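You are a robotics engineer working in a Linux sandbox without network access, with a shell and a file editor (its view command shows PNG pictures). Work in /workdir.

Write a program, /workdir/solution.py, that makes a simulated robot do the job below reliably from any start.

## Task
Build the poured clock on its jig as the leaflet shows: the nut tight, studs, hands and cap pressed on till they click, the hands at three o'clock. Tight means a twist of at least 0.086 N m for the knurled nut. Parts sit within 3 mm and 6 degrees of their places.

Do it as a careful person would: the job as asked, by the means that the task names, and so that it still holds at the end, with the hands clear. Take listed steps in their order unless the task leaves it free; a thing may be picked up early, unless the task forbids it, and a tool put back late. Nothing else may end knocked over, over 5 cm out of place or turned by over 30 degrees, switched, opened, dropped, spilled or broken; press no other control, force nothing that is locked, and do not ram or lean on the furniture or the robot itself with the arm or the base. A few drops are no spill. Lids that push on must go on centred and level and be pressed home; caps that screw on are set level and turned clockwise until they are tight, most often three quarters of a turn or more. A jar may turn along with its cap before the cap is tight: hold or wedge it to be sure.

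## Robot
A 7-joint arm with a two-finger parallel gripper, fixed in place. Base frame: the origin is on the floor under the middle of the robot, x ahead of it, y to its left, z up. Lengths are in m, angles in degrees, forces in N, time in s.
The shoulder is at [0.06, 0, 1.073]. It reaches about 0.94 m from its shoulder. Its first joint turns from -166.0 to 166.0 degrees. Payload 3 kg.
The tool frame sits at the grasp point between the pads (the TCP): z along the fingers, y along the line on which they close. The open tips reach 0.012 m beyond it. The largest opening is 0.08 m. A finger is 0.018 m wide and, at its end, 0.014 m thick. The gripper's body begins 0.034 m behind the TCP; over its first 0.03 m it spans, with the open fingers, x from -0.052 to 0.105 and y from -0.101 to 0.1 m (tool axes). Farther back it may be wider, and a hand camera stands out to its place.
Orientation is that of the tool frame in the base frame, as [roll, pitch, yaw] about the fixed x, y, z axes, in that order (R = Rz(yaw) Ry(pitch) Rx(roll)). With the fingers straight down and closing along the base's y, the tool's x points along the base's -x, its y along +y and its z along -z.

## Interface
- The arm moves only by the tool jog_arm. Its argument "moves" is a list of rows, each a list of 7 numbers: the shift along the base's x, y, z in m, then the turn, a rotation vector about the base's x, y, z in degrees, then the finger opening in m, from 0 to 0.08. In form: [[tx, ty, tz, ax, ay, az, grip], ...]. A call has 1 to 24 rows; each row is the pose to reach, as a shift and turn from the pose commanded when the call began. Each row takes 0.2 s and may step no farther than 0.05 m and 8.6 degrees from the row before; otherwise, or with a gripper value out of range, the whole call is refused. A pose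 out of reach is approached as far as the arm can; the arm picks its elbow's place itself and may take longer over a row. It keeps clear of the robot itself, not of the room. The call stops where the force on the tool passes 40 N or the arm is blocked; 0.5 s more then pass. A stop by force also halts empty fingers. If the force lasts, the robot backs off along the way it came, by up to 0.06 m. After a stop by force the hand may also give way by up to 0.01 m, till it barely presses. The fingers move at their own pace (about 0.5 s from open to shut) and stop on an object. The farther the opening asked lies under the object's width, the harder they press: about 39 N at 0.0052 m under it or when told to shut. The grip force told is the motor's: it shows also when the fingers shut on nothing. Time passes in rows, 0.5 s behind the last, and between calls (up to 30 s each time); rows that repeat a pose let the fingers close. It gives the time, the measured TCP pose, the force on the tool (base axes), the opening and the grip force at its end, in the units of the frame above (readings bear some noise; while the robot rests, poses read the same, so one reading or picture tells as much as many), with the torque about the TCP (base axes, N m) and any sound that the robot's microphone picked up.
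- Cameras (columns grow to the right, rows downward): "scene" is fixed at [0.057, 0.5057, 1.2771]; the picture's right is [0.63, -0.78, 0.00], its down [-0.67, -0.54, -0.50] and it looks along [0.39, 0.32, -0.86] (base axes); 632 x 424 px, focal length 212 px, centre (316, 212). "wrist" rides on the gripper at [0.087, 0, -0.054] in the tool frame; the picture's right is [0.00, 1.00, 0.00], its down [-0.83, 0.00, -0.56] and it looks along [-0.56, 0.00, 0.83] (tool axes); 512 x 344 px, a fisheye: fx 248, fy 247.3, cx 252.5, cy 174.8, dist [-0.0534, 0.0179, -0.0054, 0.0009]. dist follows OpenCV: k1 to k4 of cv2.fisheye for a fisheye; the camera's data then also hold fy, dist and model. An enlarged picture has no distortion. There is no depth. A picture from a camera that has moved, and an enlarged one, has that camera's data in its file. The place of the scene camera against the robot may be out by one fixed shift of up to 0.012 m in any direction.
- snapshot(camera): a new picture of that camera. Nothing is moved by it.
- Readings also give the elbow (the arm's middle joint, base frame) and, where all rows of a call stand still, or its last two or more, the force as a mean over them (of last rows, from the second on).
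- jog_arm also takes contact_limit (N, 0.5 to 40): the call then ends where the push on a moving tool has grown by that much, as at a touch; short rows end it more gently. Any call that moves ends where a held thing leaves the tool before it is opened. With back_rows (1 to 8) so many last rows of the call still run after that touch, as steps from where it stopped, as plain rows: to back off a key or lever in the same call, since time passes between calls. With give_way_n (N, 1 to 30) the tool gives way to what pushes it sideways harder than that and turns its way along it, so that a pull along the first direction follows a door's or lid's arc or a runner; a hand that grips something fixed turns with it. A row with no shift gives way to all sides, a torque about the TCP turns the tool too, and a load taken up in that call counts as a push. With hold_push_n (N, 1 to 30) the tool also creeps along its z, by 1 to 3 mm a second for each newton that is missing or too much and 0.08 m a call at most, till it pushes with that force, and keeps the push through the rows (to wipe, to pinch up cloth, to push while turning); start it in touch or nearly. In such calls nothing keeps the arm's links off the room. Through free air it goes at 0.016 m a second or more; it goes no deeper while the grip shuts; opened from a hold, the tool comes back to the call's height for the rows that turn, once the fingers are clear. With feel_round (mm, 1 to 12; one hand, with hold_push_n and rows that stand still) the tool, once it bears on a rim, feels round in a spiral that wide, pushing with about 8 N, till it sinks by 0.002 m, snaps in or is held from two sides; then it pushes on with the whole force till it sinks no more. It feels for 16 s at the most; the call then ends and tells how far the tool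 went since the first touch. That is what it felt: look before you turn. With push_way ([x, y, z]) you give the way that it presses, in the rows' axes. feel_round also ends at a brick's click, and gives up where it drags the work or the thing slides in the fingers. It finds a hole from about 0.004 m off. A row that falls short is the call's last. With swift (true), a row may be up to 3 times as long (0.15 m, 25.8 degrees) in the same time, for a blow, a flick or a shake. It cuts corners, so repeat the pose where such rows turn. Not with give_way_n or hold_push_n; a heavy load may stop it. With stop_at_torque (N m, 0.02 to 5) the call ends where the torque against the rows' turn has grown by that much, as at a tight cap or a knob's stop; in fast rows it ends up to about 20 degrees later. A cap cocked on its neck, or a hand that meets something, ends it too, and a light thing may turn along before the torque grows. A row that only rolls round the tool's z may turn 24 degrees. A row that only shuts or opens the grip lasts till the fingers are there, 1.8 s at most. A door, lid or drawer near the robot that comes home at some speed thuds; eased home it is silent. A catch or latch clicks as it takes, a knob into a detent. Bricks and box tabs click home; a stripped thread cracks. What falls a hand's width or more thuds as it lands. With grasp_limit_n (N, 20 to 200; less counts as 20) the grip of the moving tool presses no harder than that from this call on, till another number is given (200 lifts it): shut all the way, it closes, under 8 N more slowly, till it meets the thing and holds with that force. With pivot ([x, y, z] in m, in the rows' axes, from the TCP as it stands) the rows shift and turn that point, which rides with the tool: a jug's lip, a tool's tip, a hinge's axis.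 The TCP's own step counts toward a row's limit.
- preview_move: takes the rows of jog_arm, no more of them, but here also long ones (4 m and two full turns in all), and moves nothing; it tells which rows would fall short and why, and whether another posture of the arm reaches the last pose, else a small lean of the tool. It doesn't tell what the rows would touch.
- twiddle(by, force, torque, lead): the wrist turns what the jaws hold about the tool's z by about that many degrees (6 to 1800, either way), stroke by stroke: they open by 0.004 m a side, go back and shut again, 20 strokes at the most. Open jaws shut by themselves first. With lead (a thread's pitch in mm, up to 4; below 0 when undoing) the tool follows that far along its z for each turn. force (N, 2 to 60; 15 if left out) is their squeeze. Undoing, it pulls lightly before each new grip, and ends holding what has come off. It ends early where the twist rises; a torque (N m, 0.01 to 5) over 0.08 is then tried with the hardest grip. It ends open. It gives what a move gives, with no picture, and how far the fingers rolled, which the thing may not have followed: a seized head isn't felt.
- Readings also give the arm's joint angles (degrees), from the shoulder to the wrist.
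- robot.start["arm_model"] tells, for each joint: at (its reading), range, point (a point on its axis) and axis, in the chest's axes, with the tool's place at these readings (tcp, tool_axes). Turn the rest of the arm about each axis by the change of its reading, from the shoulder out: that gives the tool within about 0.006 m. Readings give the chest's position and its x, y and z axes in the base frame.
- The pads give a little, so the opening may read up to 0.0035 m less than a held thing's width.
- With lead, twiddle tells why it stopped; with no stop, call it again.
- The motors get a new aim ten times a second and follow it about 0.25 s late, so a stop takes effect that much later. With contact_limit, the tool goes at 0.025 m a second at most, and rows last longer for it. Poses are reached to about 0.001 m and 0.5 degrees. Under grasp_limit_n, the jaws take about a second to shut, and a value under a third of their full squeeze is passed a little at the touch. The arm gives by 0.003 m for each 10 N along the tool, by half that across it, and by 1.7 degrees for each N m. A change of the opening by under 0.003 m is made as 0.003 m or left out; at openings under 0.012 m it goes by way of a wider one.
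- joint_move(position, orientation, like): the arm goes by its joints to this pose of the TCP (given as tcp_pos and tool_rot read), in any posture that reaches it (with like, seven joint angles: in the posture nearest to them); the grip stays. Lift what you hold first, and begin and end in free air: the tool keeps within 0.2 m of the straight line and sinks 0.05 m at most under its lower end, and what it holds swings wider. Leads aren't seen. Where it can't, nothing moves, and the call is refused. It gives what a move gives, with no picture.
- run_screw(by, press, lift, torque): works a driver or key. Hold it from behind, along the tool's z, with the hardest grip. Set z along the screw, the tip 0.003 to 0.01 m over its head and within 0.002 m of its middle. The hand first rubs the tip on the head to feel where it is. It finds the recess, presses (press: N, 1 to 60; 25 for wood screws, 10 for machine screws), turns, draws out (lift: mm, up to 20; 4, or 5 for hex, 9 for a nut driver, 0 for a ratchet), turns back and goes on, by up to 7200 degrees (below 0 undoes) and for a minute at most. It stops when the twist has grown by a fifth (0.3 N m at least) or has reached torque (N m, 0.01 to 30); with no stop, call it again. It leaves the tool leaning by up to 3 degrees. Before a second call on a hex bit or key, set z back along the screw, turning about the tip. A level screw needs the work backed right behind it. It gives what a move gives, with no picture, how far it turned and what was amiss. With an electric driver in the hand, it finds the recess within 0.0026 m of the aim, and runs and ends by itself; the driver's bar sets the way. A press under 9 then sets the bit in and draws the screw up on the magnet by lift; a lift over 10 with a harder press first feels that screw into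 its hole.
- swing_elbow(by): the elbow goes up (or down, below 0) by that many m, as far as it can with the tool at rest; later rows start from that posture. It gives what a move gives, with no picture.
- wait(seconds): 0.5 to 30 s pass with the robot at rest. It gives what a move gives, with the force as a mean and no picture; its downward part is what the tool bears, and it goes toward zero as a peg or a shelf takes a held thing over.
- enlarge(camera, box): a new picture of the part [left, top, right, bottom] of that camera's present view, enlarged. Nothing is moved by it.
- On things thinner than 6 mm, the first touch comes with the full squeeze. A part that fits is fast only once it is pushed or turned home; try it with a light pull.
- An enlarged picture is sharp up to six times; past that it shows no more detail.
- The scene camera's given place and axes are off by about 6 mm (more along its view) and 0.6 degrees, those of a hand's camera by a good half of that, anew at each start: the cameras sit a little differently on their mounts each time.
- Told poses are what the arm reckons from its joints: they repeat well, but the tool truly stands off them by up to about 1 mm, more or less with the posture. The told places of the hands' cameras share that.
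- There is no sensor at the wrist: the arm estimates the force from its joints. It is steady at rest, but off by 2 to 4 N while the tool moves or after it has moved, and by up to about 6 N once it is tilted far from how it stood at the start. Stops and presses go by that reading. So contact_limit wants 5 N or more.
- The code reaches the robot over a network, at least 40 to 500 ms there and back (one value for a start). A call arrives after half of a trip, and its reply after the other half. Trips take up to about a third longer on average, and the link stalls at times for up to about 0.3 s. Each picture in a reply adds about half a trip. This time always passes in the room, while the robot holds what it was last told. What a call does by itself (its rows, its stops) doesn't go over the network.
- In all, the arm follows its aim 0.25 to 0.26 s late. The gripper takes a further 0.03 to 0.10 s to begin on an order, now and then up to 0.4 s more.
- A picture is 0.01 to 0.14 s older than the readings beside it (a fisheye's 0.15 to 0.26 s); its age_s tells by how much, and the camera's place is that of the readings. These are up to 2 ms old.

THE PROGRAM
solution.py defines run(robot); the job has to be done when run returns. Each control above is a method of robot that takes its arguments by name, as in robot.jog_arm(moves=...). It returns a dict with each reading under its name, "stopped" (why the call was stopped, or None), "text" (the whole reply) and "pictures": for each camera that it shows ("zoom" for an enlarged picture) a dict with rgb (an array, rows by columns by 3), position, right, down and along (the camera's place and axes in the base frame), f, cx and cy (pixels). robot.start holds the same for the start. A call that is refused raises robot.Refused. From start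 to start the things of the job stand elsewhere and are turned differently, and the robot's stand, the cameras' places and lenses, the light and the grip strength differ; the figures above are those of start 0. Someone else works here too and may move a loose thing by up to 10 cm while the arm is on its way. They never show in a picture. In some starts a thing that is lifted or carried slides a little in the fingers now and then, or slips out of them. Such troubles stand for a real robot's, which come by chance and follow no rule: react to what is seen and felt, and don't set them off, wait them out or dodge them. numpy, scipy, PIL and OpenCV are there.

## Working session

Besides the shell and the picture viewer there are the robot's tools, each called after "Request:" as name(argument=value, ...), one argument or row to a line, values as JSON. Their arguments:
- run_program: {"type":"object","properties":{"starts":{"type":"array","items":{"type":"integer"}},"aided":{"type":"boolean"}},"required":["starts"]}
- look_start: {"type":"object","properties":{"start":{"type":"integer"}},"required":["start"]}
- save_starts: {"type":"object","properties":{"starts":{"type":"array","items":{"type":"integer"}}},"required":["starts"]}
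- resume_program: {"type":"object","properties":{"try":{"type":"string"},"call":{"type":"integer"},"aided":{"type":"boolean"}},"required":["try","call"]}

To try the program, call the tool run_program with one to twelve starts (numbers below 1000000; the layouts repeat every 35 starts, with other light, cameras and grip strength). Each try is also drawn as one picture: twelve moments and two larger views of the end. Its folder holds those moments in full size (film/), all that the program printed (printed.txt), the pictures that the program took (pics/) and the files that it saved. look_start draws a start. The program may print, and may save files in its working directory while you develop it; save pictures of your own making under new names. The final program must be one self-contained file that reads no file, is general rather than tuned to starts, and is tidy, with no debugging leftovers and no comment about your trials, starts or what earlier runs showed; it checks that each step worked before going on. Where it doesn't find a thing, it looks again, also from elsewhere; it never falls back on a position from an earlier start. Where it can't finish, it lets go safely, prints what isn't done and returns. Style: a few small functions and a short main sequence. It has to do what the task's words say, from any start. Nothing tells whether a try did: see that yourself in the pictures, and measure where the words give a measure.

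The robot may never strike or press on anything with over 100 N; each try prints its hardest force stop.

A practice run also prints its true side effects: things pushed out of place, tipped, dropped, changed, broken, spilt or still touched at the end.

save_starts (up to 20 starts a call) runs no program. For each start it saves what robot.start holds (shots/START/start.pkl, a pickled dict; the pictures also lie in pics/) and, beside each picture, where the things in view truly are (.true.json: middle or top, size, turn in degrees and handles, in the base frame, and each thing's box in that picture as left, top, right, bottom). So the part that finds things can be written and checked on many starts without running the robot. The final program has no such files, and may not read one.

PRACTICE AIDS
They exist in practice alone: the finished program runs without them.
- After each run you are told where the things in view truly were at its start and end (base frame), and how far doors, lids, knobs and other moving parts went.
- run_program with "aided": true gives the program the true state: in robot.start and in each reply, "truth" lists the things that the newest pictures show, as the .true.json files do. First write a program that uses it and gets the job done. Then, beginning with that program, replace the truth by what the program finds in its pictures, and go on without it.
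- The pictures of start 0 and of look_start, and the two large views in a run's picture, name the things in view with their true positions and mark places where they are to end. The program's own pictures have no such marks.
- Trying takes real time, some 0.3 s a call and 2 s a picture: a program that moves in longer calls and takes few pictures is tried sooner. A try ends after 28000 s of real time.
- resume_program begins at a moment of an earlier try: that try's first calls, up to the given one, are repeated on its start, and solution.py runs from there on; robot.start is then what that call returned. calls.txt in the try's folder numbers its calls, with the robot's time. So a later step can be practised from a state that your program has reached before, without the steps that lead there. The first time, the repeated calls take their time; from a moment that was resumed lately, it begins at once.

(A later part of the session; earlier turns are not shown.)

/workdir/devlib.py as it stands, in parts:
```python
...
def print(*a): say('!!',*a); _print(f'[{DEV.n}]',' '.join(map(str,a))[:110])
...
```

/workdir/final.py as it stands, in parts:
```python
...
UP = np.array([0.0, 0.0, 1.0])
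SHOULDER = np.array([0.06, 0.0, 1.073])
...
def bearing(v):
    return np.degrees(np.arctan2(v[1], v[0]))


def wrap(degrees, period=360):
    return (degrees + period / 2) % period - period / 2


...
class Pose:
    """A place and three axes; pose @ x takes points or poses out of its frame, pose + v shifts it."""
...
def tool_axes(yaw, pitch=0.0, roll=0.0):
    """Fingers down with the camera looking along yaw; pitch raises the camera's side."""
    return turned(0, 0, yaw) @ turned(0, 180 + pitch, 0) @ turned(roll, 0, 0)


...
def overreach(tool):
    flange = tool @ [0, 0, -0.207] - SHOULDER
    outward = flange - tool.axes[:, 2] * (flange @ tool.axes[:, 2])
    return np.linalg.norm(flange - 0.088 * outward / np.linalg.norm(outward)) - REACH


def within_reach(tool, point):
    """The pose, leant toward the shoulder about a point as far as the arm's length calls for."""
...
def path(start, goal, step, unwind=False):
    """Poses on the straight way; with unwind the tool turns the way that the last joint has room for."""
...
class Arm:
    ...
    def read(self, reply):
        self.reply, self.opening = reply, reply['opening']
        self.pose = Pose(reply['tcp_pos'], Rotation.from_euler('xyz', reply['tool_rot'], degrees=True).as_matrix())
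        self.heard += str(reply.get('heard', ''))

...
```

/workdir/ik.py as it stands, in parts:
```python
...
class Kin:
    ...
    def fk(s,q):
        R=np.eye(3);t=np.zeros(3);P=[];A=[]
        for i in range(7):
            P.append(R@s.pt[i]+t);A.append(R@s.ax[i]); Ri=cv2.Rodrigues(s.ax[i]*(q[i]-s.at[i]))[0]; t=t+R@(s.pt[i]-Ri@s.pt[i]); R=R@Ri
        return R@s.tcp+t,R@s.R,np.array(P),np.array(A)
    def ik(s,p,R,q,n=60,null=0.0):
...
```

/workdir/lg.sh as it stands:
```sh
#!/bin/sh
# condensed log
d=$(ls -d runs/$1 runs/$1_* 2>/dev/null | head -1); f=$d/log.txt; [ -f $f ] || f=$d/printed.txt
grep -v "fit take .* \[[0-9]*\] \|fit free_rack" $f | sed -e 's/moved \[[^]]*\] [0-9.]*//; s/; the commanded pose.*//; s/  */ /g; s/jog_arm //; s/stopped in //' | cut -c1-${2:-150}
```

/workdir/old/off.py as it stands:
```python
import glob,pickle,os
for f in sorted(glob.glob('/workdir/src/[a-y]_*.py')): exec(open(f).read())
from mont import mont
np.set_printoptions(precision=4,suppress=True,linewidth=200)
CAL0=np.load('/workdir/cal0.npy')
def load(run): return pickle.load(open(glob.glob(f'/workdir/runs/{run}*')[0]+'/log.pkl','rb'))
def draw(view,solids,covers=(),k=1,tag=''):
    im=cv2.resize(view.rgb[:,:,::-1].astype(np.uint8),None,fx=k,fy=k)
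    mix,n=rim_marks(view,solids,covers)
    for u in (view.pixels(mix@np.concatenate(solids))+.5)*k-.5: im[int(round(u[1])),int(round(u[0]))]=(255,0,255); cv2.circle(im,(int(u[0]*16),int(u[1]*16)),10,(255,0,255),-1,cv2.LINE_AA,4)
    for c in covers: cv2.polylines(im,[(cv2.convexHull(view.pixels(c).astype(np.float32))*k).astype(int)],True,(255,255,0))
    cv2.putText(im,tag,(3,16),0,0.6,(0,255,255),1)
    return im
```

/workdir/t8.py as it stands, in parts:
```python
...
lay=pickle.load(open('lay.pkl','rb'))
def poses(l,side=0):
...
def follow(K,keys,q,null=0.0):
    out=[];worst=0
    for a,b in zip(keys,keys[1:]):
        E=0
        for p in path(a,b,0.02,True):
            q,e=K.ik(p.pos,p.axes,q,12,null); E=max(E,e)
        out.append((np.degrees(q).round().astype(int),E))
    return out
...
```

View /workdir/runs/030_start9/film.png

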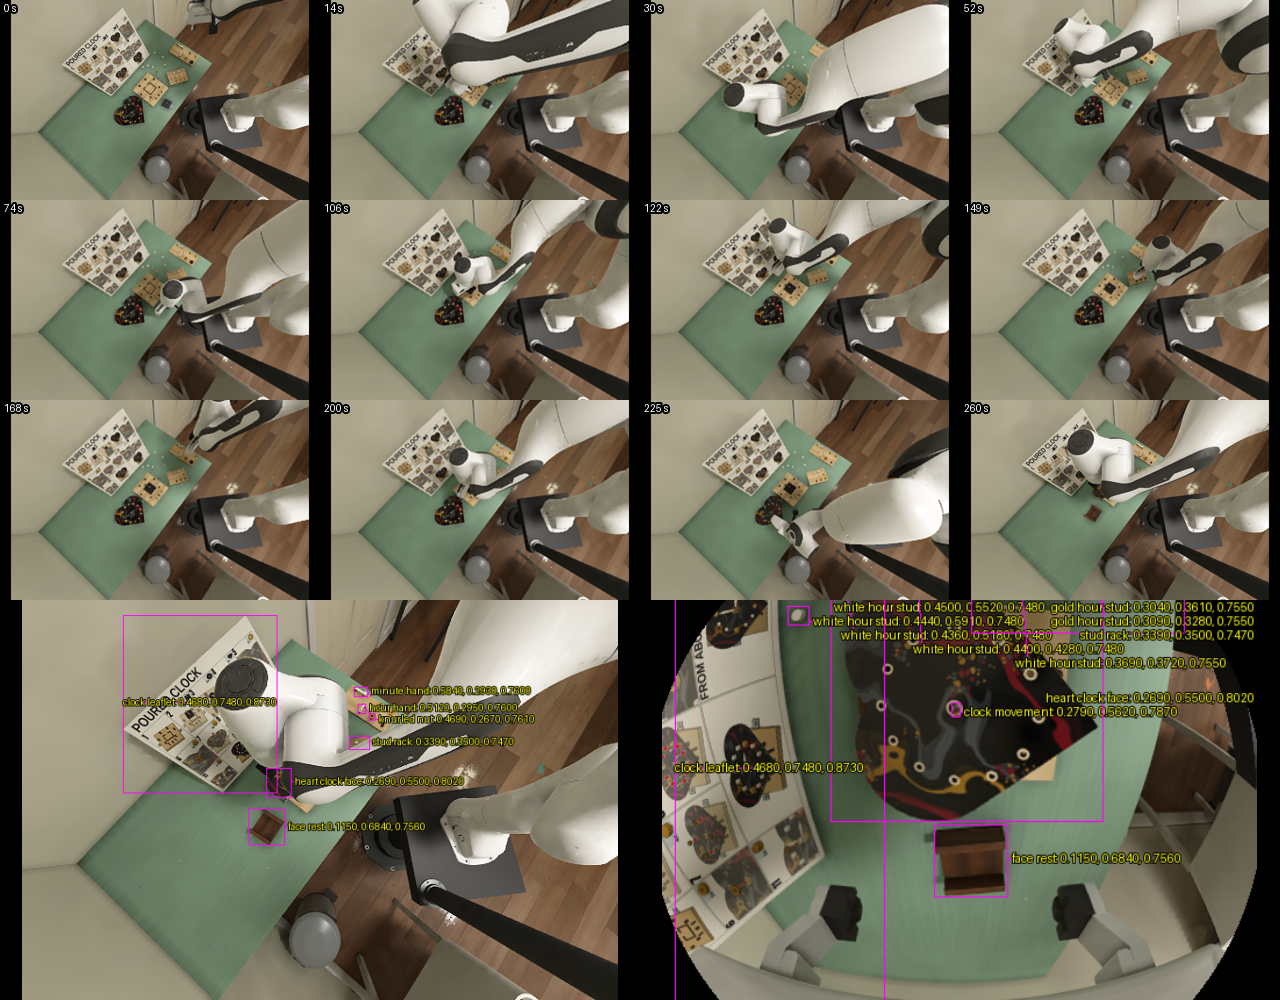

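```bash
cd /workdir && cat ik.py t8.py; ./lg.sh 030_start3 250 | sed -n '/== lay_face/,$p' | head -20; python3 t8.py 2>&1 | head -60
```

```text
from geo import *
class Kin:
    def __init__(s,m):
        s.at=np.radians(m['at']); s.lim=np.radians(m['range']); s.pt=np.array(m['point'])+[0,0,1.073]; s.ax=np.array(m['axis']); s.ax/=np.linalg.norm(s.ax,axis=1)[:,None]; s.tcp=np.array(m['tcp'])+[0,0,1.073]; s.R=np.array(m['tool_axes']).T
    def fk(s,q):
        R=np.eye(3);t=np.zeros(3);P=[];A=[]
        for i in range(7):
            P.append(R@s.pt[i]+t);A.append(R@s.ax[i]); Ri=cv2.Rodrigues(s.ax[i]*(q[i]-s.at[i]))[0]; t=t+R@(s.pt[i]-Ri@s.pt[i]); R=R@Ri
        return R@s.tcp+t,R@s.R,np.array(P),np.array(A)
    def ik(s,p,R,q,n=60,null=0.0):
        q=q.copy(); mid=s.lim.mean(1); half=(s.lim[:,1]-s.lim[:,0])/2
        for it in range(n):
            x,Q,P,A=s.fk(q); e=np.r_[p-x,0.3*cv2.Rodrigues(R@Q.T)[0][:,0]]; J=np.r_[np.cross(A,x-P).T,0.3*A.T]
            Ji=J.T@np.linalg.inv(J@J.T+1e-4*np.eye(6)); dq=Ji@e
            if it<n-5: dq+=null*(np.eye(7)-Ji@J)@(-((q-mid)/half)**5)
            q=np.clip(q+dq*min(1,0.5/(abs(dq).max()+1e-9)),s.lim[:,0],s.lim[:,1])
            if np.linalg.norm(e)<1e-4 and null==0: break
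        return q,np.linalg.norm(e)
def side(yaw,a,s):
    z=np.array([np.cos(np.radians(yaw))*np.cos(np.radians(a)),np.sin(np.radians(yaw))*np.cos(np.radians(a)),-np.sin(np.radians(a))]); x=s*np.array([-np.sin(np.radians(yaw)),np.cos(np.radians(yaw)),0]); return np.array([x,np.cross(z,x),z]).T
if __name__=='__main__':
    lay=pickle.load(open('lay.pkl','rb')); rng=np.random.default_rng(0)
    for st,l in lay.items():
        K=Kin(l['model'])
        def up(y): return np.array([-np.sin(np.radians(y)),np.cos(np.radians(y)),0])
        for sd in (1,-1):
            F=l['F']-0.09*up(l['fy']); J=l['J']-0.088*up(l['jy'])
            ps=[([*F[:2],0.93],side(l['fy']+90,45,sd)),([*F[:2],0.79],side(l['fy']+90,45,sd)),([*F[:2],0.83],side(l['fy']+90,22,sd)),([*F[:2],0.87],side(l['fy']+90,12,sd))]
            Rs=[side(l['fy']+90+((l['jy']-l['fy']+180)%360-180)*t,12,sd) for t in (0.33,0.66)]
            ps+=[([*(F+(J-F)*t)[:2],0.87],R) for t,R in zip((0.33,0.66),Rs)]+[([*J[:2],0.85],side(l['jy']+90,12,sd)),([*J[:2],0.81],side(l['jy']+90,42,sd))]
            best=None
            for k in range(10):
                q=np.radians(l['q'])+rng.normal(size=7)*0.8*(k>0); q=np.clip(q,K.lim[:,0],K.lim[:,1]); qs=[];E=0
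                for p,R in ps:
                    q,e=K.ik(np.array(p),R,q,30,0.3); qs.append(q); E=max(E,e)
                    if E>0.003: break
                qs=np.array(qs); m=np.degrees(np.minimum(qs-K.lim[:,0],K.lim[:,1]-qs).min())-E*5000
                if best is None or m>best[0]: best=(m,E,qs)
            print(st,sd,round(best[0]),round(best[1],3),len(best[2]),np.degrees(best[2][[1 if len(best[2])>1 else 0,-1]]).round().astype(int).tolist())
exec(open('/workdir/off.py').read())
import ik
lay=pickle.load(open('lay.pkl','rb'))
def poses(l,side=0):
    face=level([*l['F'][:2],0.78],l['fy']); jig=level([*l['J'][:2],0],l['jy'])
    start=Pose(face.pos+[0,0,0.15]-0.08*face.axes[:,1],tool_axes(l['jy']+90,15))
    under=scoop(face,0,48,0.05); before=under+-0.045*face.axes[:,1]
    hold=Pose([0,0,0.083],turned(90,0,0))
    tool=lambda z,s: Pose(at_height(jig.pos,z),jig.axes@turned(-s,0,0))@hold.inverse()
    top=scoop(face,22,25,0.009)
    keys=[start,before+0.1*UP,before,under,scoop(face,12,37,0.02),top,Pose(at_height(top.pos,0.875),tool_axes(face.yaw+180,0,80)),tool(0.846,10),tool(0.828,10),tool(0.8065,16)]
    return keys
def follow(K,keys,q,null=0.0):
    out=[];worst=0
    for a,b in zip(keys,keys[1:]):
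        E=0
        for p in path(a,b,0.02,True):
            q,e=K.ik(p.pos,p.axes,q,12,null); E=max(E,e)
        out.append((np.degrees(q).round().astype(int),E))
    return out
if __name__=='__main__':
  for st,l in lay.items():
    K=ik.Kin(l['model']); keys=poses(l)
    q=np.radians(l['q']); x,R,_,_=K.fk(q)
    for p in path(Pose(x,R),keys[0],0.03,True): q,e=K.ik(p.pos,p.axes,q,12,0.05)
    o=follow(K,keys,q,0.05)
    d=flat(keys[6].pos-SHOULDER)
    print(st,f'r {d:.2f} head {wrap(l["fy"]+90-bearing(keys[6].pos-SHOULDER)):.0f}/{wrap(l["jy"]+90-bearing(keys[8].pos-SHOULDER)):.0f} rj {flat(keys[8].pos-SHOULDER):.2f}',o[2][0],o[5][0],o[7][0],'err',round(max(e for _,e in o)*1e3,1))
[151 289] == lay_face
[156 300] fit find_face face [57] [0.6475 0.3604 0.7795] yaw -73.0 tilt 0.0 q 0.94 | true [ 0.5 -1.4 -23.5] yaw -67.0 tilt 0 z [0.74, 0.772]
[158 302] fit ring_pose face [58] [0.6478 0.3605 0.7805] yaw -73.1 tilt 0.1 q 1.00 | true [ 0.2 -1.5 -24.5] yaw -67.0 tilt 0 z [0.74, 0.772]
[162 319] # [0.581, 0.3412, 0.802] F [-0.6, 1.4, -0.3] w 0.0336 {'out of reach, approached as far as the arm can': 'row 13 (row 13: joint 6 at its end (1 is at the shoulder); short by 0.003 m and 3.0 degrees)'}
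[163 320] # [0.5815, 0.3417, 0.8055] F [-0.8, 5.3, 4.8] w 0.0177 {'out of reach, approached as far as the arm can': 'row 1 (row 1: joint 6 at its end (1 is at the shoulder); short by 0.006 m and 5.0 degrees)'}
[164 321] # [0.5816, 0.3418, 0.8073] F [-0.2, 4.0, 5.5] w 0.017 {'out of reach, approached as far as the arm can': 'row 1 (row 1: joint 6 at its end (1 is at the shoulder); short by 0.006 m and 3.0 degrees)'}
[165 322] # [0.5815, 0.3418, 0.8084] F [0.1, 5.9, 3.6] w 0.0166 {'out of reach, approached as far as the arm can': 'row 1 (row 1: joint 6 at its end (1 is at the shoulder); short by 0.016 m and 3.0 degrees)'}
[167 322] fit face_in_hand face [59, 60] [0.5839 0.3422 0.8075] yaw -72.4 tilt 40.3 q 0.09 
[168 323] # [0.5802, 0.3383, 0.8099] F [0.5, 6.8, 5.1] w 0.0161 {'out of reach, approached as far as the arm can': 'row 2 (row 2: joint 6 at its end (1 is at the shoulder); short by 0.006 m and 1.0 degrees)'}
Stopped at the face: row 1 steps farther than a row can; nothing moved. Not done: the face, seating the face, the brass washer, the nut, the stud at 12, the stud at 3, the stud at 6, the stud at 9, the stud at 1, the stud at 2, the stud at 4, the stu
[171 329] end
0 r 0.64 head -59/-23 rj 0.49 [ 73  43  22 108 -89  49  42] [  90   38   15  113 -104   81   58] [  75   22    5  151 -145   75   84] err 0.0
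1 r 0.79 head -64/-31 rj 0.66 [ 96  63   0  67 -57  49  18] [112  61 -14  72 -81  67  40] [ 102   38  -18  118 -130   55   79] err 12.5
2 r 0.74 head -82/-24 rj 0.61 [ 52  60  -2  71 -48  60  30] [ 69  65 -16  65 -64  83  37] [  64   37  -31  128 -138   54   91] err 0.0
3 r 0.61 head -16/-14 rj 0.52 [ 76  55 -45 127 -20 -30 -29] [109  99 -69 136  15 -33   0] [104  99 -57 151  23 -33   7] err 132.1
4 r 0.66 head -75/-25 rj 0.46 [ 95  46  11  99 -69  54  43] [110  46   6  97 -85  86  53] [  86   20    1  156 -139   77   87] err 0.0
5 r 0.72 head -52/-25 rj 0.57 [ 89  50  11  92 -82  40  29] [ 105   44    2  100 -106   68   54] [  85   28   -5  137 -142   67   82] err 0.0
6 r 0.67 head -50/-24 rj 0.55 [ 70  46 -22 104 -68  21  31] [ 95  46 -38 110 -93  47  64] [  76   34  -38  139 -137   57   97] err 0.0
7 r 0.70 head -50/-15 rj 0.55 [ 44  47  -1  96 -77  33  30] [  65   43  -14  103 -102   59   59] [  50   29  -26  141 -153   63   95] err 0.0
8 r 0.60 head -22/-23 rj 0.51 [ 51  56 -49 130 -19 -28 -22] [ 81  97 -67 138  19 -33  -4] [ 73  99 -57 151  25 -33   4] err 58.9
9 r 0.63 head -43/-29 rj 0.51 [  81   39   11  113 -100   33   42] [  94   32    9  123 -120   70   65] [  83   24    4  147 -137   74   82] err 0.0
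10 r 0.79 head -64/-19 rj 0.65 [ 53  65 -12  66 -43  45  14] [ 72  66 -32  71 -64  59  37] [  63   44  -39  120 -145   47   99] err 30.7
11 r 0.63 head -61/-29 rj 0.51 [ 95  40   9 109 -81  43  43] [109  37   6 113 -98  78  59] [  86   24    1  147 -136   73   83] err 0.0
12 r 0.75 head -44/-30 rj 0.59 [ 92  53  -4  87 -73  28  21] [ 111   47  -17   96 -106   52   58] [ 101   31  -14  132 -133   62   82] err 0.0
13 r 0.74 head -91/-32 rj 0.56 [ 97  65  16  64 -60  74  37] [113  72   4  49 -75 101  35] [  90   28    0  137 -133   69   79] err 0.0
14 r 0.64 head -48/-25 rj 0.45 [ 90  40   7 109 -91  35  40] [ 104   34    4  118 -112   70   63] [  85   20    0  157 -139   77   87] err 0.0
15 r 0.71 head -56/-41 rj 0.53 [ 97  49  11  94 -80  43  32] [ 111   44    4  100 -103   72   54] [  96   27    6  139 -121   75   77] err 0.0
16 r 0.70 head -46/-30 rj 0.50 [ 49  46   1  99 -83  30  31] [  69   40  -11  107 -109   59   62] [  65   25  -18  147 -130   68   88] err 0.0
17 r 0.78 head -61/-31 rj 0.67 [103  99   2   6 -42  84 -22] [100  99  -9   6 -67  83 -18] [ 112   99    5    6  -63  101 -123] err 760.9
18 r 0.58 head -77/-32 rj 0.47 [ -4  39  20 114 -76  56  52] [ 15  38  13 111 -85  91  60] [   4   22    0  152 -130   76   85] err 0.0
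19 r 0.73 head -33/-29 rj 0.59 [ 95  50  -1  92 -87  21  23] [ 109   41   -8  104 -126   52   66] [  92   30   -7  133 -136   65   80] err 0.0
```

```bash
cd /workdir && cat > u6.py <<'EOF'
exec(open('/workdir/t8.py').read().split("if __name__")[0])
for st in (3,8,18,19,17,10,1):
  for dy in (0,12,24) if st in(3,8) else (0,):
    l=dict(lay[st]); l['fy']+=dy
    K=ik.Kin(l['model']); keys=poses(l); keys[0]=within_reach(keys[0],keys[0].pos)
    head=wrap(l["fy"]+90-bearing(keys[1].pos-SHOULDER))
    way=Pose(keys[1].pos+0.02*UP,tool_axes(l['fy']+180-max(head+60,0),0,55))
    keys.insert(1,way)
    q=np.radians(l['q']); x,R,_,_=K.fk(q)
    for p in path(Pose(x,R),keys[0],0.03,True): q,e=K.ik(p.pos,p.axes,q,12,0.05)
    o=follow(K,keys,q,0.05)
    print(st,round(head),*[o[i][0] for i in (0,1,3,6,8)],'err',[round(e*1e3) for _,e in o],[round(overreach(k)*1e3) for k in keys])
EOF
python3 u6.py
```

```text
3 -17 [ 70  21 -27 127 -77  44  46] [  51   21  -21  123 -130    5   56] [  28   38    3  112 -136   15   56] [  24   26   14  133 -157   62   76] [  18   23    4  149 -158   73   86] err [0, 0, 0, 0, 0, 0, 0, 0, 0, 0] [-134, -275, -318, -285, -246, -262, -264, -284, -372, -365, -356]
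3 -3 [ 69  21 -28 128 -77  43  46] [  21   21    8  121 -157    4   64] [  -2   43   30  113 -146   17   38] [   1   28   30  135 -164   60   76] [  16   23    5  149 -158   73   85] err [0, 0, 0, 0, 0, 52, 84, 66, 0, 0] [-136, -279, -325, -289, -249, -260, -251, -277, -372, -365, -356]
3 11 [ 69  21 -30 128 -76  43  46] [ -16   29   40  119 -159    1   42] [ -24   57   48  112 -142   16    4] [ -61   99   73  126 -164   29  -13] [ -18   28   35  150 -164   78   73] err [0, 0, 0, 0, 0, 45, 106, 132, 5, 0] [-134, -277, -323, -288, -248, -261, -260, -281, -372, -365, -356]
8 -24 [ 58  24 -46 130 -71  37  45] [  40   23  -40  126 -123    4   59] [  11   36  -10  114 -132   14   64] [  12   25   -2  135 -146   62   79] [   2   23  -10  148 -143   71   88] err [0, 0, 0, 0, 0, 0, 0, 0, 0, 0] [-158, -289, -330, -297, -260, -277, -281, -300, -380, -372, -366]
8 -9 [ 57  23 -47 132 -72  38  45] [  10   18  -11  125 -153    5   71] [ -19   37   17  116 -147   17   53] [ -22   25   24  138 -164   63   77] [ -24   23   14  149 -146   76   81] err [0, 0, 0, 0, 0, 10, 31, 14, 0, 0] [-161, -295, -341, -304, -265, -277, -274, -298, -380, -372, -366]
8 5 [ 56  23 -48 132 -72  37  45] [ -37   22   32  124 -163    4   57] [ -52   50   44  117 -147   19   20] [ -93   99   70  133 -164   40   -4] [ -57   31   42  151 -154   84   69] err [0, 0, 0, 0, 2, 76, 147, 146, 0, 0] [-161, -296, -343, -305, -265, -276, -269, -295, -380, -372, -366]
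18 -81 [  0  27  26 116 -72  74  51] [ -6  26  28 118 -66  63  46] [ -4  39  20 114 -76  57  52] [ 15  38  13 111 -85  91  60] [   3   22    0  152 -130   76   85] err [0, 0, 0, 0, 0, 0, 0, 0, 0, 0] [-172, -218, -223, -207, -208, -206, -200, -199, -408, -399, -395]
19 -35 [106  35  -1 102 -77  51  35] [ 94  33   4 107 -82  25  18] [ 91  50   4  92 -90  23  23] [ 105   41   -3  104 -128   54   64] [  90   30   -4  133 -136   66   80] err [0, 0, 0, 0, 0, 0, 0, 0, 0, 0] [-28, -156, -186, -163, -129, -148, -153, -168, -305, -298, -293]
17 -64 [104  45   1  84 -70  57  28] [ 97  46   7  83 -61  52  19] [ 94  61   6  72 -65  48  21] [110  57  -7  78 -89  68  44] [  97   39  -12  116 -131   57   76] err [0, 0, 0, 0, 0, 0, 0, 0, 0, 0] [-2, -89, -82, -67, -52, -62, -64, -70, -227, -221, -216]
10 -67 [ 67  52 -23  78 -49  51  21] [ 60  51 -16  77 -39  49  11] [ 55  65 -15  67 -40  44  13] [ 74  67 -35  71 -61  57  36] [  65   45  -40  120 -144   46  100] err [0, 0, 0, 0, 0, 0, 0, 0, 0, 0] [-5, -65, -59, -45, -33, -41, -42, -47, -243, -237, -230]
1 -66 [104  49  -2  79 -66  59  26] [ 97  49   5  77 -57  55  18] [ 94  64   4  67 -61  50  19] [110  60 -10  71 -84  69  40] [  99   38  -15  119 -131   56   78] err [0, 0, 0, 0, 0, 0, 0, 0, 0, 0] [-4, -70, -64, -50, -37, -45, -46, -52, -238, -232, -227]
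```

```bash
cd /workdir && ./lg.sh 030_start7 170 | grep -v "ring_pose" | sed -n '/== clear_studs/,/== lay_face/p'; ./lg.sh 030_start4 170 | grep -v "ring_pose" | sed -n '/== clear_studs/,/== put_washer/p'; ./lg.sh 030_start0 170 | grep -v "ring_pose" | sed -n '/== screw_nut/,/== set_stud 6/p'
```

```text
[58 142] == clear_studs
[64 150] fit examine white stud upright [26, 27] [0.8245 0.0985 0.7456] yaw -0.1 tilt 0.0 q 1.00 | true [0.5 0.5 2.4] yaw -110.0 tilt 180 z [0.74, 0.756]
[64 150] fit examine white stud inverted [26, 27] [0.8245 0.0985 0.7448] yaw -0.1 tilt 0.0 q 1.00 | true [0.5 0.5 3.2] yaw -110.0 tilt 180 z [0.74, 0.756]
[70 174] grip at [0.052 0.14 0.746] yaw 0 lean 0 shift 0 tips -1.5 w 0.012 clear [33. 30. 29. 14. 35.] over -13
[72 179] fit take white stud [26, 27, 31] [0.8244 0.0986 0.7455] yaw -0.2 tilt 0.3 q 0.94 | true [0.6 0.4 2.5] yaw -110.0 tilt 180 z [0.74, 0.756]
[77 190] fit look_at_held white stud [32] [ 0.6555 -0.0013 0.7799] yaw -15.0 tilt 0.2 q 0.58 | true [-0.5 0.3 3.1] yaw -125.0 tilt 180 z [0.775, 0.791]
[77 190] held [-0.2007 0.0589 11.3267] w 0.0103 31.2 aim-pose [-0.3061 0.2102 0.1149] [-2, 34, 2, 116, -2, 30, 16]
[79 194] lowered: tool-goal [0.3242 0.1035 0.3728] F [-1.0, 0.0, 0.5]
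[87 207] fit examine gold stud upright [34, 35] [0.7028 0.0552 0.7516] yaw 0.1 tilt 0.0 q 0.95 | true [ 0.2 -0.2 -3.6] yaw 119.0 tilt 0 z [0.74, 0.756]
[87 207] fit examine gold stud inverted [34, 35] [0.7028 0.0552 0.7508] yaw 0.0 tilt 0.0 q 0.95 | true [ 0.2 -0.2 -2.8] yaw 119.0 tilt 0 z [0.74, 0.756]
[94 224] grip at [0.095 0.018 0.752] yaw 90 lean 0 shift -5 tips -1.5 w 0.015 clear [ 6. 11. 22. 29. 46.] over -139
[96 231] fit take gold stud [34, 35, 39] [0.7032 0.0552 0.7511] yaw -0.6 tilt 0.5 q 0.88 | true [-0.2 -0.2 -3.1] yaw 119.0 tilt 0 z [0.74, 0.756]
[101 244] fit look_at_held gold stud [40] [0.6878 0.0014 0.7807] yaw -105.1 tilt 0.3 q 0.85 | true [ 0.2 0.6 -2.7] yaw 15.0 tilt 0 z [0.769, 0.786]
[101 244] held [-5.1668 0.0055 10.8351] w 0.0136 31.4 aim-pose [-0.1346 0.4172 -0.1188] [-2, 37, 2, 110, -2, 33, 16]
[103 249] lowered: tool-goal [-0.11 -0.2055 0.3421] F [-1.0, -0.4, -2.4]
[111 261] fit examine white stud upright [42, 43] [0.8019 0.0398 0.751 ] yaw -0.1 tilt 0.0 q 1.00 | true [ 0.1 0.2 -3. ] yaw 32.0 tilt 0 z [0.74, 0.756]
[111 261] fit examine white stud inverted [42, 43] [0.8019 0.0398 0.7502] yaw -0.1 tilt 0.0 q 1.00 | true [ 0.1 0.2 -2.2] yaw 32.0 tilt 0 z [0.74, 0.756]
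[117 285] grip at [0.111 0.117 0.751] yaw -15 lean 0 shift 0 tips -1.5 w 0.012 clear [ 9. 15. 30. 27. 37.] over -42
[119 290] fit take white stud [42, 43, 47] [0.802 0.04 0.7509] yaw -0.0 tilt 0.4 q 1.00 | true [ 0. 0. -2.9] yaw 32.0 tilt 0 z [0.74, 0.756]
[124 301] fit look_at_held white stud [48] [ 0.6934 -0.064 0.7815] yaw 0.0 tilt 0.2 q 0.74 | true [ 0.6 0. -3.5] yaw 37.0 tilt 5 z [0.769, 0.787]
[124 301] held [ 1.4018 0.1129 13.471 ] w 0.0106 31.2 aim-pose [ 0.1561 -0.1377 0.0305] [-7, 38, 1, 106, -1, 35, 10]
[126 306] # [0.6947, -0.0646, 0.7731] F [-0.9, -2.9, -0.2] w 0.0106 row 7: touch
[126 306] lowered: tool-goal [-0.0902 0.1323 0.6267] F [-0.9, -2.9, -0.2]
[132 316] == put_washer rubber washer
[138 326] fit examine rubber washer upright [52, 53] [ 0.6296 -0.1884 0.7573] yaw 0.1 tilt 0.0 q 1.00 | true [-0.6 0.4 0.7] yaw 99.0 tilt 0 z [0.757, 0.76]
[138 326] grip at [ 0.339 -0.055 0.757] yaw -30 lean 8 shift -5 tips -2.3 w 0.028 clear [160. 152. 110. 132. 105.] over -160
[140 331] fit take rubber washer [52, 53, 54] [ 0.6296 -0.1884 0.7576] yaw 0.4 tilt 0.3 q 1.00 | true [-0.6 0.4 0.4] yaw 99.0 tilt 0 z [0.757, 0.76]
[145 342] fit look_at_held rubber washer [55] [0.6858 0.15 0.8331] yaw 45.0 tilt 1.5 q 0.91 | true [-0.8 -0. 0.9] yaw 143.0 tilt 2 z [0.832, 0.836]
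[145 342] held [-4.4321 0.0186 8.873 ] w 0.0268 18.1 aim-pose [-0.4569 -0.4268 0.1284] [5, 37, 9, 99, -7, 52, 3]
[147 348] lowered: tool-goal [-0.113 -0.7147 0.1045] F [-1.0, -2.0, 0.0]
[152 357] touch -0.2
[152 357] == lay_face
[58 102] == clear_studs
[64 108] fit examine white stud upright [26, 27] [0.4081 0.5539 0.7506] yaw 0.2 tilt 0.0 q 1.00 | true [-0.1 0.1 -2.6] yaw -112.0 tilt 0 z [0.74, 0.756]
[64 108] fit examine white stud inverted [26, 27] [0.4081 0.5539 0.7498] yaw 0.2 tilt 0.0 q 1.00 | true [-0.1 0.1 -1.8] yaw -112.0 tilt 0 z [0.74, 0.756]
[70 130] grip at [0.046 0.146 0.751] yaw 0 lean 0 shift 0 tips -1.5 w 0.012 clear [46. 43. 38. 28. 48.] over -129
[72 135] fit take white stud [26, 27, 31] [0.4081 0.5537 0.751 ] yaw 0.1 tilt 0.2 q 0.88 | true [-0.1 0.3 -3. ] yaw -112.0 tilt 0 z [0.74, 0.756]
[77 144] fit look_at_held white stud [32] [0.3852 0.3291 0.781 ] yaw -14.9 tilt 0.2 q 0.72 | true [-0.2 0.9 -3. ] yaw -127.0 tilt 0 z [0.77, 0.786]
[77 144] held [ 0.0882 -0.4268 9.9909] w 0.0105 43.3 aim-pose [0.3458 0.1214 0.0611] [36, 20, 7, 143, -10, 17, 23]
[79 148] lowered: tool-goal [ 0.4461 -0.2074 0.3098] F [-0.9, -0.1, 1.2]
[87 158] fit examine white stud upright [34, 35] [0.3813 0.4366 0.7518] yaw 0.2 tilt 0.0 q 0.79 | true [-0.3 0.4 -3.8] yaw -50.0 tilt 0 z [0.74, 0.756]
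[87 158] fit examine white stud inverted [34, 35] [0.3812 0.4366 0.751 ] yaw 0.2 tilt 0.0 q 0.80 | true [-0.2 0.4 -3. ] yaw -50.0 tilt 0 z [0.74, 0.756]
[87 158] == stand_up 
[87 158] grip at [0.11 0.044 0.751] yaw 75 lean 0 shift 0 tips -1.5 w 0.012 clear [ 9. 12. 21. 28. 46.] over -239
[89 177] fit take white stud(lying) [34, 35, 36] [0.3814 0.4368 0.7509] yaw 0.4 tilt 0.0 q 0.80 | true [-0.4 0.2 -2.9] yaw -50.0 tilt 0 z [0.74, 0.756]
[94 187] fit look_at_held white stud(lying) [37] [0.1488 0.3614 0.7599] yaw 29.8 tilt 0.3 q 0.58 | true [-0.8 -0.4 -2.9] yaw -20.0 tilt 0 z [0.749, 0.765]
[94 187] held [ 0.2909 -0.5777 10.4341] w 0.0107 43.1 aim-pose [-0.2491 -0.1115 0.0255] [43, 19, 22, 155, -47, 10, -39]
[96 190] # [0.1475, 0.361, 0.7613] F [-2.0, 0.7, 1.0] w 0.0107 row 4: touch
[97 207] # [0.1454, 0.3608, 0.7612] F [-0.1, -2.5, 6.8] w 0.0107 {'the tool went since the first touch': [-0.0023, -0.0001, 0.0]}
[98 208] # [0.1455, 0.361, 0.7613] F [-0.4, -0.7, 0.5] w 0.0107 row 3: touch
[99 225] # [0.1478, 0.359, 0.7615] F [-0.3, 0.7, 8.8] w 0.0107 {'the tool went since the first touch': [0.0021, -0.0023, 0.0]}
[100 226] # [0.1478, 0.3588, 0.7616] F [-0.9, 0.2, 1.4] w 0.0107 row 3: touch
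[101 243] # [0.1463, 0.3593, 0.7612] F [-3.3, 0.0, 8.5] w 0.0107 {'the tool went since the first touch': [-0.0003, 0.0009, 0.0]}
[102 244] # [0.1465, 0.3596, 0.7613] F [-1.6, -0.4, 1.2] w 0.0107 row 3: touch
clear_studs: it did not find its way in
[107 254] == clear_studs
[113 262] fit examine white stud upright [39, 40] [0.3814 0.4374 0.7513] yaw 0.0 tilt 0.0 q 0.96 | true [-0.4 0.6 -3.3] yaw -50.0 tilt 0 z [0.74, 0.756]
[113 262] fit examine white stud inverted [39, 40] [0.3814 0.4374 0.7505] yaw 0.0 tilt 0.0 q 0.96 | true [-0.4 0.6 -2.5] yaw -50.0 tilt 0 z [0.74, 0.756]
[119 283] grip at [0.11 0.045 0.751] yaw 75 lean 0 shift 0 tips -1.5 w 0.012 clear [ 8. 12. 21. 28. 46.] over -238
[121 288] fit take white stud [39, 40, 44] [0.3816 0.4376 0.7514] yaw 0.1 tilt 0.1 q 0.93 | true [-0.6 0.4 -3.4] yaw -50.0 tilt 0 z [0.74, 0.756]
[126 299] fit look_at_held white stud [45] [0.3848 0.3762 0.781 ] yaw -89.5 tilt 0.0 q 0.71 | true [ 0.2 0.8 -4. ] yaw -139.0 tilt 2 z [0.769, 0.786]
[126 299] held [ 0.0338 -0.3459 10.2978] w 0.0105 43.0 aim-pose [-0.2384 -0.1512 -0.0389] [29, 25, 17, 136, -20, 21, 33]
[128 303] lowered: tool-goal [ 0.4612 -0.0517 0.2021] F [-0.5, 0.1, 1.8]
[136 312] fit examine gold stud upright [47, 48] [0.305 0.3476 0.7516] yaw -0.2 tilt 0.0 q 0.99 | true [ 0. 0.4 -3.6] yaw -1.0 tilt 0 z [0.74, 0.756]
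[136 312] fit examine gold stud inverted [47, 48] [0.305 0.3476 0.7508] yaw -0.2 tilt 0.0 q 0.99 | true [ 0. 0.4 -2.8] yaw -1.0 tilt 0 z [0.74, 0.756]
[136 312] == stand_up 
[136 312] grip at [ 0.12 -0.073 0.751] yaw -15 lean 0 shift 0 tips -1.5 w 0.015 clear [ 7. 11. 8. 40. 45.] over -352
[138 321] fit take gold stud(lying) [47, 48, 49] [0.3051 0.3474 0.7506] yaw -0.5 tilt 0.6 q 0.99 | true [-0.1 0.6 -2.6] yaw -1.0 tilt 0 z [0.74, 0.756]
[143 331] fit look_at_held gold stud(lying) [50] [0.1488 0.3605 0.7594] yaw 29.5 tilt 0.3 q 0.53 | true [-0.8 0.5 -2.4] yaw 29.0 tilt 0 z [0.749, 0.765]
[143 331] held [ 0.6923 -0.4326 9.8446] w 0.0137 43.4 aim-pose [-0.228 0.0193 0.3688] [51, 18, 16, 156, -40, 8, 47]
[145 334] # [0.1484, 0.362, 0.7605] F [-1.2, 0.9, 0.8] w 0.0137 row 4: touch
[146 351] # [0.147, 0.3597, 0.7604] F [1.3, 0.4, 8.2] w 0.0137 {'the tool went since the first touch': [-0.0013, -0.0023, -0.0001]}
[147 353] # [0.1468, 0.3595, 0.7604] F [0.1, 0.1, 1.5] w 0.0137 row 4: touch
[148 370] # [0.1485, 0.3619, 0.7603] F [-4.4, 0.7, 7.9] w 0.0137 {'the tool went since the first touch': [0.0019, 0.0022, 0.0]}
[149 371] # [0.1492, 0.361, 0.7603] F [-0.8, -1.8, 1.2] w 0.0137 row 4: touch
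[150 388] # [0.1484, 0.361, 0.7602] F [0.1, -2.1, 8.5] w 0.0137 {'the tool went since the first touch': [-0.001, 0.0001, 0.0]}
[151 390] # [0.1485, 0.3611, 0.7603] F [-0.2, 0.3, 0.6] w 0.0137 row 4: touch
clear_studs: it did not find its way in
[156 400] == clear_studs
[162 406] fit examine gold stud upright [52, 53] [0.3042 0.3467 0.7511] yaw -0.1 tilt 0.0 q 0.99 | true [-0.2 0.3 -3.1] yaw -2.0 tilt 0 z [0.74, 0.756]
[162 406] fit examine gold stud inverted [52, 53] [0.3042 0.3467 0.7504] yaw -0.2 tilt 0.0 q 0.98 | true [-0.2 0.3 -2.4] yaw -2.0 tilt 0 z [0.74, 0.756]
[168 417] grip at [ 0.12 -0.074 0.751] yaw 0 lean 0 shift 0 tips -1.5 w 0.015 clear [ 9. 12. 9. 33. 46.] over -353
[170 421] fit take gold stud [52, 53, 57] [0.3045 0.3464 0.7508] yaw -0.0 tilt 0.4 q 0.92 | true [-0.5 0.6 -2.8] yaw -2.0 tilt 0 z [0.74, 0.756]
[175 429] fit look_at_held gold stud [58] [0.4318 0.3305 0.7812] yaw -14.9 tilt 0.5 q 0.70 | true [ 0.2 0.5 -3.2] yaw -17.0 tilt 0 z [0.77, 0.786]
[175 429] held [ 0.1767 -0.3125 9.1926] w 0.0134 42.9 aim-pose [ 0.161 -0.3238 0.1879] [19, 25, 20, 136, -23, 21, 28]
[177 433] lowered: tool-goal [-0.0103 -0.1613 -0.2926] F [-0.4, -0.6, 0.3]
[183 441] == put_washer rubber washer
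[195 420] == screw_nut
[202 431] fit examine nut upright [69, 70] [0.4593 0.2106 0.7612] yaw 0.1 tilt 0.0 q 0.98 
[202 431] grip at [ 0.326 -0.11 0.761] yaw -30 lean 0 shift 0 tips -3.0 w 0.0218 clear [185. 171. 112. 166. 124.] over -329
[204 441] fit take nut [69, 70, 71] [0.4593 0.2107 0.7611] yaw -0.3 tilt 0.8 q 0.99 
[209 452] fit look_at_held nut [72] [0.3069 0.5189 0.8351] yaw 45.1 tilt 0.4 q 0.76 
[209 452] held [ 0.6137 -0.0048 8.4402] w 0.0199 38.9 aim-pose [ 0.327 -0.217 0.3266] [41, 27, 23, 122, -17, 35, 16]
[211 457] lowered: tool-goal [0.5965 0.0459 0.3639] F [-0.6, 0.5, 1.2]
[215 502] # twiddle [0.3079, 0.5188, 0.7997] F [-0.8, -0.7, 0.5] w 0.0343 {'fingers rolled': 720.0, 'strokes': 5}
[219 559] # twiddle [0.308, 0.5183, 0.7989] F [-1.4, -1.0, -0.5] w 0.032 {'fingers rolled': 720.0, 'strokes': 6}
[223 603] # twiddle [0.3072, 0.5175, 0.7991] F [-0.7, -0.4, -0.5] w 0.0343 {'fingers rolled': 720.0, 'strokes': 5}
[227 622] # twiddle [0.3076, 0.5193, 0.8015] F [-0.2, 0.2, 0.8] w 0.0316 the twist at the wrist rose to the torque asked for {'fingers rolled': 2.0, 'strokes': 2}
[231 642] # twiddle [0.3076, 0.5183, 0.8019] F [-0.4, -0.7, 0.9] w 0.0328 {'fingers rolled': 60.0, 'strokes': 2}
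[235 661] # twiddle [0.3077, 0.5188, 0.8015] F [-0.8, -0.6, -0.3] w 0.0328 the twist at the wrist rose to the torque asked for {'fingers rolled': 41.0, 'strokes': 2}
[239 676] # twiddle [0.3081, 0.5187, 0.8015] F [-0.7, -0.2, 0.1] w 0.0316 the twist at the wrist rose to the torque asked for {'fingers rolled': 2.0, 'strokes': 2}
[246 686] fit screw_nut nut [73, 74] [0.3075 0.5188 0.7911] yaw -0.1 tilt 0.3 q 0.86 
[246 686] == measure_face
[250 692] == set_stud 12
[256 703] fit examine gold stud upright [78, 79] [0.4053 0.2609 0.7591] yaw -0.0 tilt 0.0 q 1.00 | true [ 0.7 0.1 -4.1] yaw 138.0 tilt 0 z [0.747, 0.763]
[256 703] fit examine gold stud inverted [78, 79] [0.4053 0.2609 0.7583] yaw -0.1 tilt 0.0 q 1.00 | true [ 0.7 0.1 -3.3] yaw 138.0 tilt 0 z [0.747, 0.763]
[256 703] == stand_up 
[256 703] grip at [ 0.252 -0.113 0.758] yaw -45 lean 0 shift 0 tips -1.5 w 0.015 clear [ 8. 15. 42. 49. 86.] over -347
[258 712] fit take gold stud(lying) [78, 79, 80] [0.4053 0.2608 0.7582] yaw -0.3 tilt 0.3 q 0.98 | true [ 0.7 0.2 -3.2] yaw 138.0 tilt 0 z [0.747, 0.763]
[263 723] fit look_at_held gold stud(lying) [81] [0.1836 0.3951 0.76 ] yaw 30.2 tilt 0.4 q 0.62 | true [ 0.4 0.9 -3. ] yaw 169.0 tilt 1 z [0.748, 0.765]
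[263 723] held [-0.122 -0.0461 10.3884] w 0.0137 39.2 aim-pose [ 0.0156 0.1966 -0.3265] [50, 21, 16, 150, -31, 12, 65]
[265 727] # [0.1838, 0.3952, 0.7605] F [-0.7, 0.0, -0.5] w 0.0137 row 4: touch
[266 744] # [0.1834, 0.3936, 0.7599] F [0.4, 0.3, 8.2] w 0.0137 {'the tool went since the first touch': [-0.0006, -0.002, 0.0]}
[267 746] # [0.1822, 0.3927, 0.7601] F [-0.8, -1.3, 2.0] w 0.0137 row 3: touch
[268 763] # [0.1841, 0.3956, 0.76] F [-3.2, 1.0, 8.4] w 0.0137 {'the tool went since the first touch': [0.0016, 0.0027, 0.0]}
[269 765] # [0.185, 0.3944, 0.7601] F [-1.1, -0.2, 1.2] w 0.0137 row 3: touch
[270 782] # [0.1837, 0.3942, 0.7597] F [2.1, -2.3, 9.0] w 0.0137 {'the tool went since the first touch': [-0.0013, -0.0003, 0.0]}
[271 783] # [0.1832, 0.3947, 0.7598] F [-0.9, 0.9, 0.7] w 0.0137 row 4: touch
put_in: it did not find its way in
[284 805] fit examine gold stud upright [84, 85] [0.406 0.2607 0.7585] yaw -0.1 tilt 0.0 q 1.00 | true [ 0. 0.3 -3.5] yaw 141.0 tilt 0 z [0.747, 0.763]
[284 805] fit examine gold stud inverted [84, 85] [0.406 0.2607 0.7577] yaw -0.1 tilt 0.0 q 1.00 | true [ 0. 0.3 -2.7] yaw 141.0 tilt 0 z [0.747, 0.763]
[284 805] == stand_up 
[284 805] grip at [ 0.252 -0.113 0.758] yaw -45 lean 0 shift 0 tips -1.5 w 0.015 clear [10. 15. 42. 49. 87.] over -346
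[286 816] fit take gold stud(lying) [84, 85, 86] [0.406 0.2608 0.7573] yaw 0.2 tilt 0.6 q 1.00 | true [ 0. 0.2 -2.3] yaw 141.0 tilt 0 z [0.747, 0.763]
[291 827] fit look_at_held gold stud(lying) [87] [0.1839 0.3953 0.7599] yaw 29.9 tilt 0.1 q 0.53 | true [ 0.1 0.7 -1.9] yaw 171.0 tilt 0 z [0.749, 0.766]
[291 827] held [ 0.0913 -0.0985 10.4692] w 0.0133 39.2 aim-pose [-0.1887 0.052 -0.0208] [53, 21, 14, 150, -27, 11, 63]
[293 830] # [0.1834, 0.3961, 0.7609] F [0.5, -0.1, 0.9] w 0.0137 row 3: touch
[294 847] # [0.1844, 0.3943, 0.7608] F [1.6, 2.4, 6.8] w 0.0137 {'the tool went since the first touch': [0.0006, -0.0018, 0.0]}
[295 849] # [0.1834, 0.3934, 0.7608] F [-0.2, 0.0, 0.4] w 0.0137 row 4: touch
[296 866] # [0.186, 0.3956, 0.7611] F [-2.5, 1.2, 5.7] w 0.0137 {'the tool went since the first touch': [0.0025, 0.002, 0.0]}
[297 868] # [0.1865, 0.3952, 0.7612] F [0.4, -0.5, 0.6] w 0.0137 row 4: touch
[298 885] # [0.1859, 0.3943, 0.7608] F [1.6, -2.8, 9.3] w 0.0137 {'the tool went since the first touch': [-0.001, -0.0002, 0.0]}
[299 887] # [0.1857, 0.3948, 0.7609] F [0.6, 0.2, 0.7] w 0.0137 row 4: touch
put_in: it did not find its way in
[312 909] fit examine gold stud upright [90, 91] [0.4057 0.2613 0.7586] yaw -0.2 tilt 0.0 q 1.00 | true [ 0.3 0.7 -3.6] yaw 142.0 tilt 0 z [0.747, 0.763]
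[312 909] fit examine gold stud inverted [90, 91] [0.4057 0.2613 0.7579] yaw -0.2 tilt 0.0 q 1.00 | true [ 0.3 0.7 -2.9] yaw 142.0 tilt 0 z [0.747, 0.763]
[312 909] grip at [ 0.252 -0.113 0.759] yaw -45 lean 0 shift 0 tips -1.5 w 0.015 clear [ 8. 15. 42. 49. 86.] over -346
[314 920] fit take gold stud [90, 91, 92] [0.4056 0.2612 0.7588] yaw -0.2 tilt 0.3 q 1.00 | true [ 0.4 0.8 -3.8] yaw 142.0 tilt 0 z [0.747, 0.763]
[319 931] fit look_at_held gold stud [93] [0.3497 0.5615 0.8118] yaw 45.1 tilt 0.5 q 0.79 | true [ 0.3 0.5 -3.8] yaw -173.0 tilt 2 z [0.8, 0.817]
[319 931] held [ 0.3617 -0.0546 9.8176] w 0.0137 39.2 aim-pose [ 0.379 -0.3193 0.0792] [45, 36, 18, 108, -17, 38, 29]
[321 935] lowered: tool-goal [-0.0395 0.2773 1.3846] F [-0.3, 0.3, 2.9]
[322 937] # [0.3505, 0.5619, 0.8004] F [-2.0, -2.8, 9.4] w 0.0137 
[323 938] # [0.3505, 0.562, 0.8002] F [-3.4, -5.1, 15.2] w 0.0137 
[324 940] # [0.3505, 0.5619, 0.7993] F [-4.3, -5.8, 19.6] w 0.0137 {'heard': 'snap'}
[325 940] pressed True [ 0.2605 -0.1227 0.0846]
[326 942] == set_stud 3
[333 952] fit examine gold stud upright [95, 96] [0.3813 0.2821 0.7589] yaw -0.2 tilt 0.0 q 1.00 | true [ 0.7 0.9 -3.9] yaw 138.0 tilt 0 z [0.747, 0.763]
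[333 952] fit examine gold stud inverted [95, 96] [0.3813 0.2821 0.7581] yaw -0.2 tilt 0.0 q 1.00 | true [ 0.7 0.9 -3.1] yaw 138.0 tilt 0 z [0.747, 0.763]
[333 952] == stand_up 
[333 952] grip at [ 0.22 -0.115 0.758] yaw -45 lean 0 shift 0 tips -1.5 w 0.015 clear [ 8. 15. 42. 49. 81.] over -352
[335 962] fit take gold stud(lying) [95, 96, 97] [0.3814 0.2822 0.758 ] yaw -0.5 tilt 0.1 q 1.00 | true [ 0.6 0.8 -3. ] yaw 138.0 tilt 0 z [0.747, 0.763]
[340 973] fit look_at_held gold stud(lying) [98] [0.1838 0.3947 0.7593] yaw 30.0 tilt 0.1 q 0.53 | true [-0.8 0.3 -2.3] yaw 171.0 tilt 0 z [0.748, 0.765]
[340 973] held [-0.0857 -0.0206 11.94 ] w 0.0137 39.3 aim-pose [-0.1659 0.5145 -0.0728] [52, 21, 14, 150, -28, 11, 63]
[342 977] # [0.1834, 0.3958, 0.7626] F [0.2, 0.8, -0.4] w 0.0137 row 4: touch
[343 994] # [0.1838, 0.3934, 0.7625] F [1.6, 2.0, 7.7] w 0.0137 {'the tool went since the first touch': [0.0004, -0.0025, 0.0]}
[344 996] # [0.1829, 0.3922, 0.7626] F [-0.6, -0.5, 0.8] w 0.0137 row 4: touch
[345 1013] # [0.1843, 0.3952, 0.7625] F [-4.6, 0.8, 9.4] w 0.0137 {'the tool went since the first touch': [0.0015, 0.0026, 0.0]}
[346 1015] # [0.1851, 0.3943, 0.7626] F [-0.8, -0.6, 1.1] w 0.0137 row 4: touch
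[347 1032] # [0.1838, 0.3951, 0.7623] F [-0.3, -1.8, 8.2] w 0.0137 {'the tool went since the first touch': [-0.0013, 0.0006, 0.0]}
[348 1034] # [0.1843, 0.395, 0.7623] F [0.4, -0.1, 1.1] w 0.0137 row 4: touch
put_in: it did not find its way in
[351 1042] # [0.3815, 0.2824, 0.7696] F [-0.1, -0.5, 0.5] w 0.0137 row 9: touch
[361 1056] fit examine gold stud upright [101, 102] [0.381 0.2822 0.7591] yaw -0.2 tilt 0.0 q 1.00 | true [ 1. 0.8 -4.1] yaw 142.0 tilt 0 z [0.747, 0.763]
[361 1056] fit examine gold stud inverted [101, 102] [0.381 0.2822 0.7583] yaw -0.2 tilt 0.0 q 1.00 | true [ 1. 0.8 -3.3] yaw 142.0 tilt 0 z [0.747, 0.763]
[361 1056] grip at [ 0.22 -0.115 0.759] yaw -45 lean 0 shift 0 tips -1.5 w 0.015 clear [ 8. 15. 42. 49. 82.] over -352
[363 1068] fit take gold stud [101, 102, 103] [0.3812 0.2826 0.7585] yaw 0.1 tilt 0.4 q 0.94 | true [ 0.8 0.4 -3.5] yaw 142.0 tilt 0 z [0.747, 0.763]
[368 1078] fit look_at_held gold stud [104] [0.3498 0.4761 0.812 ] yaw 45.0 tilt 0.2 q 0.72 | true [ 0.2 0.9 -3. ] yaw -173.0 tilt 0 z [0.8, 0.817]
[368 1078] held [ 0.3276 -0.0442 9.8191] w 0.0137 38.7 aim-pose [0.057 0.0736 0.2741] [40, 27, 18, 125, -16, 31, 25]
[370 1083] lowered: tool-goal [-0.0232 0.4098 1.3828] F [0.0, -1.7, 2.5]
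[371 1084] # [0.3502, 0.4771, 0.8005] F [-1.3, -4.1, 10.0] w 0.0137 
[372 1085] # [0.3502, 0.4773, 0.8004] F [-2.7, -6.4, 16.6] w 0.0137 
[373 1087] # [0.3506, 0.4769, 0.7994] F [-4.0, -8.4, 21.8] w 0.0137 {'heard': 'snap'}
[374 1088] pressed True [0.3768 0.3098 0.0828]
[375 1090] == set_stud 6
```

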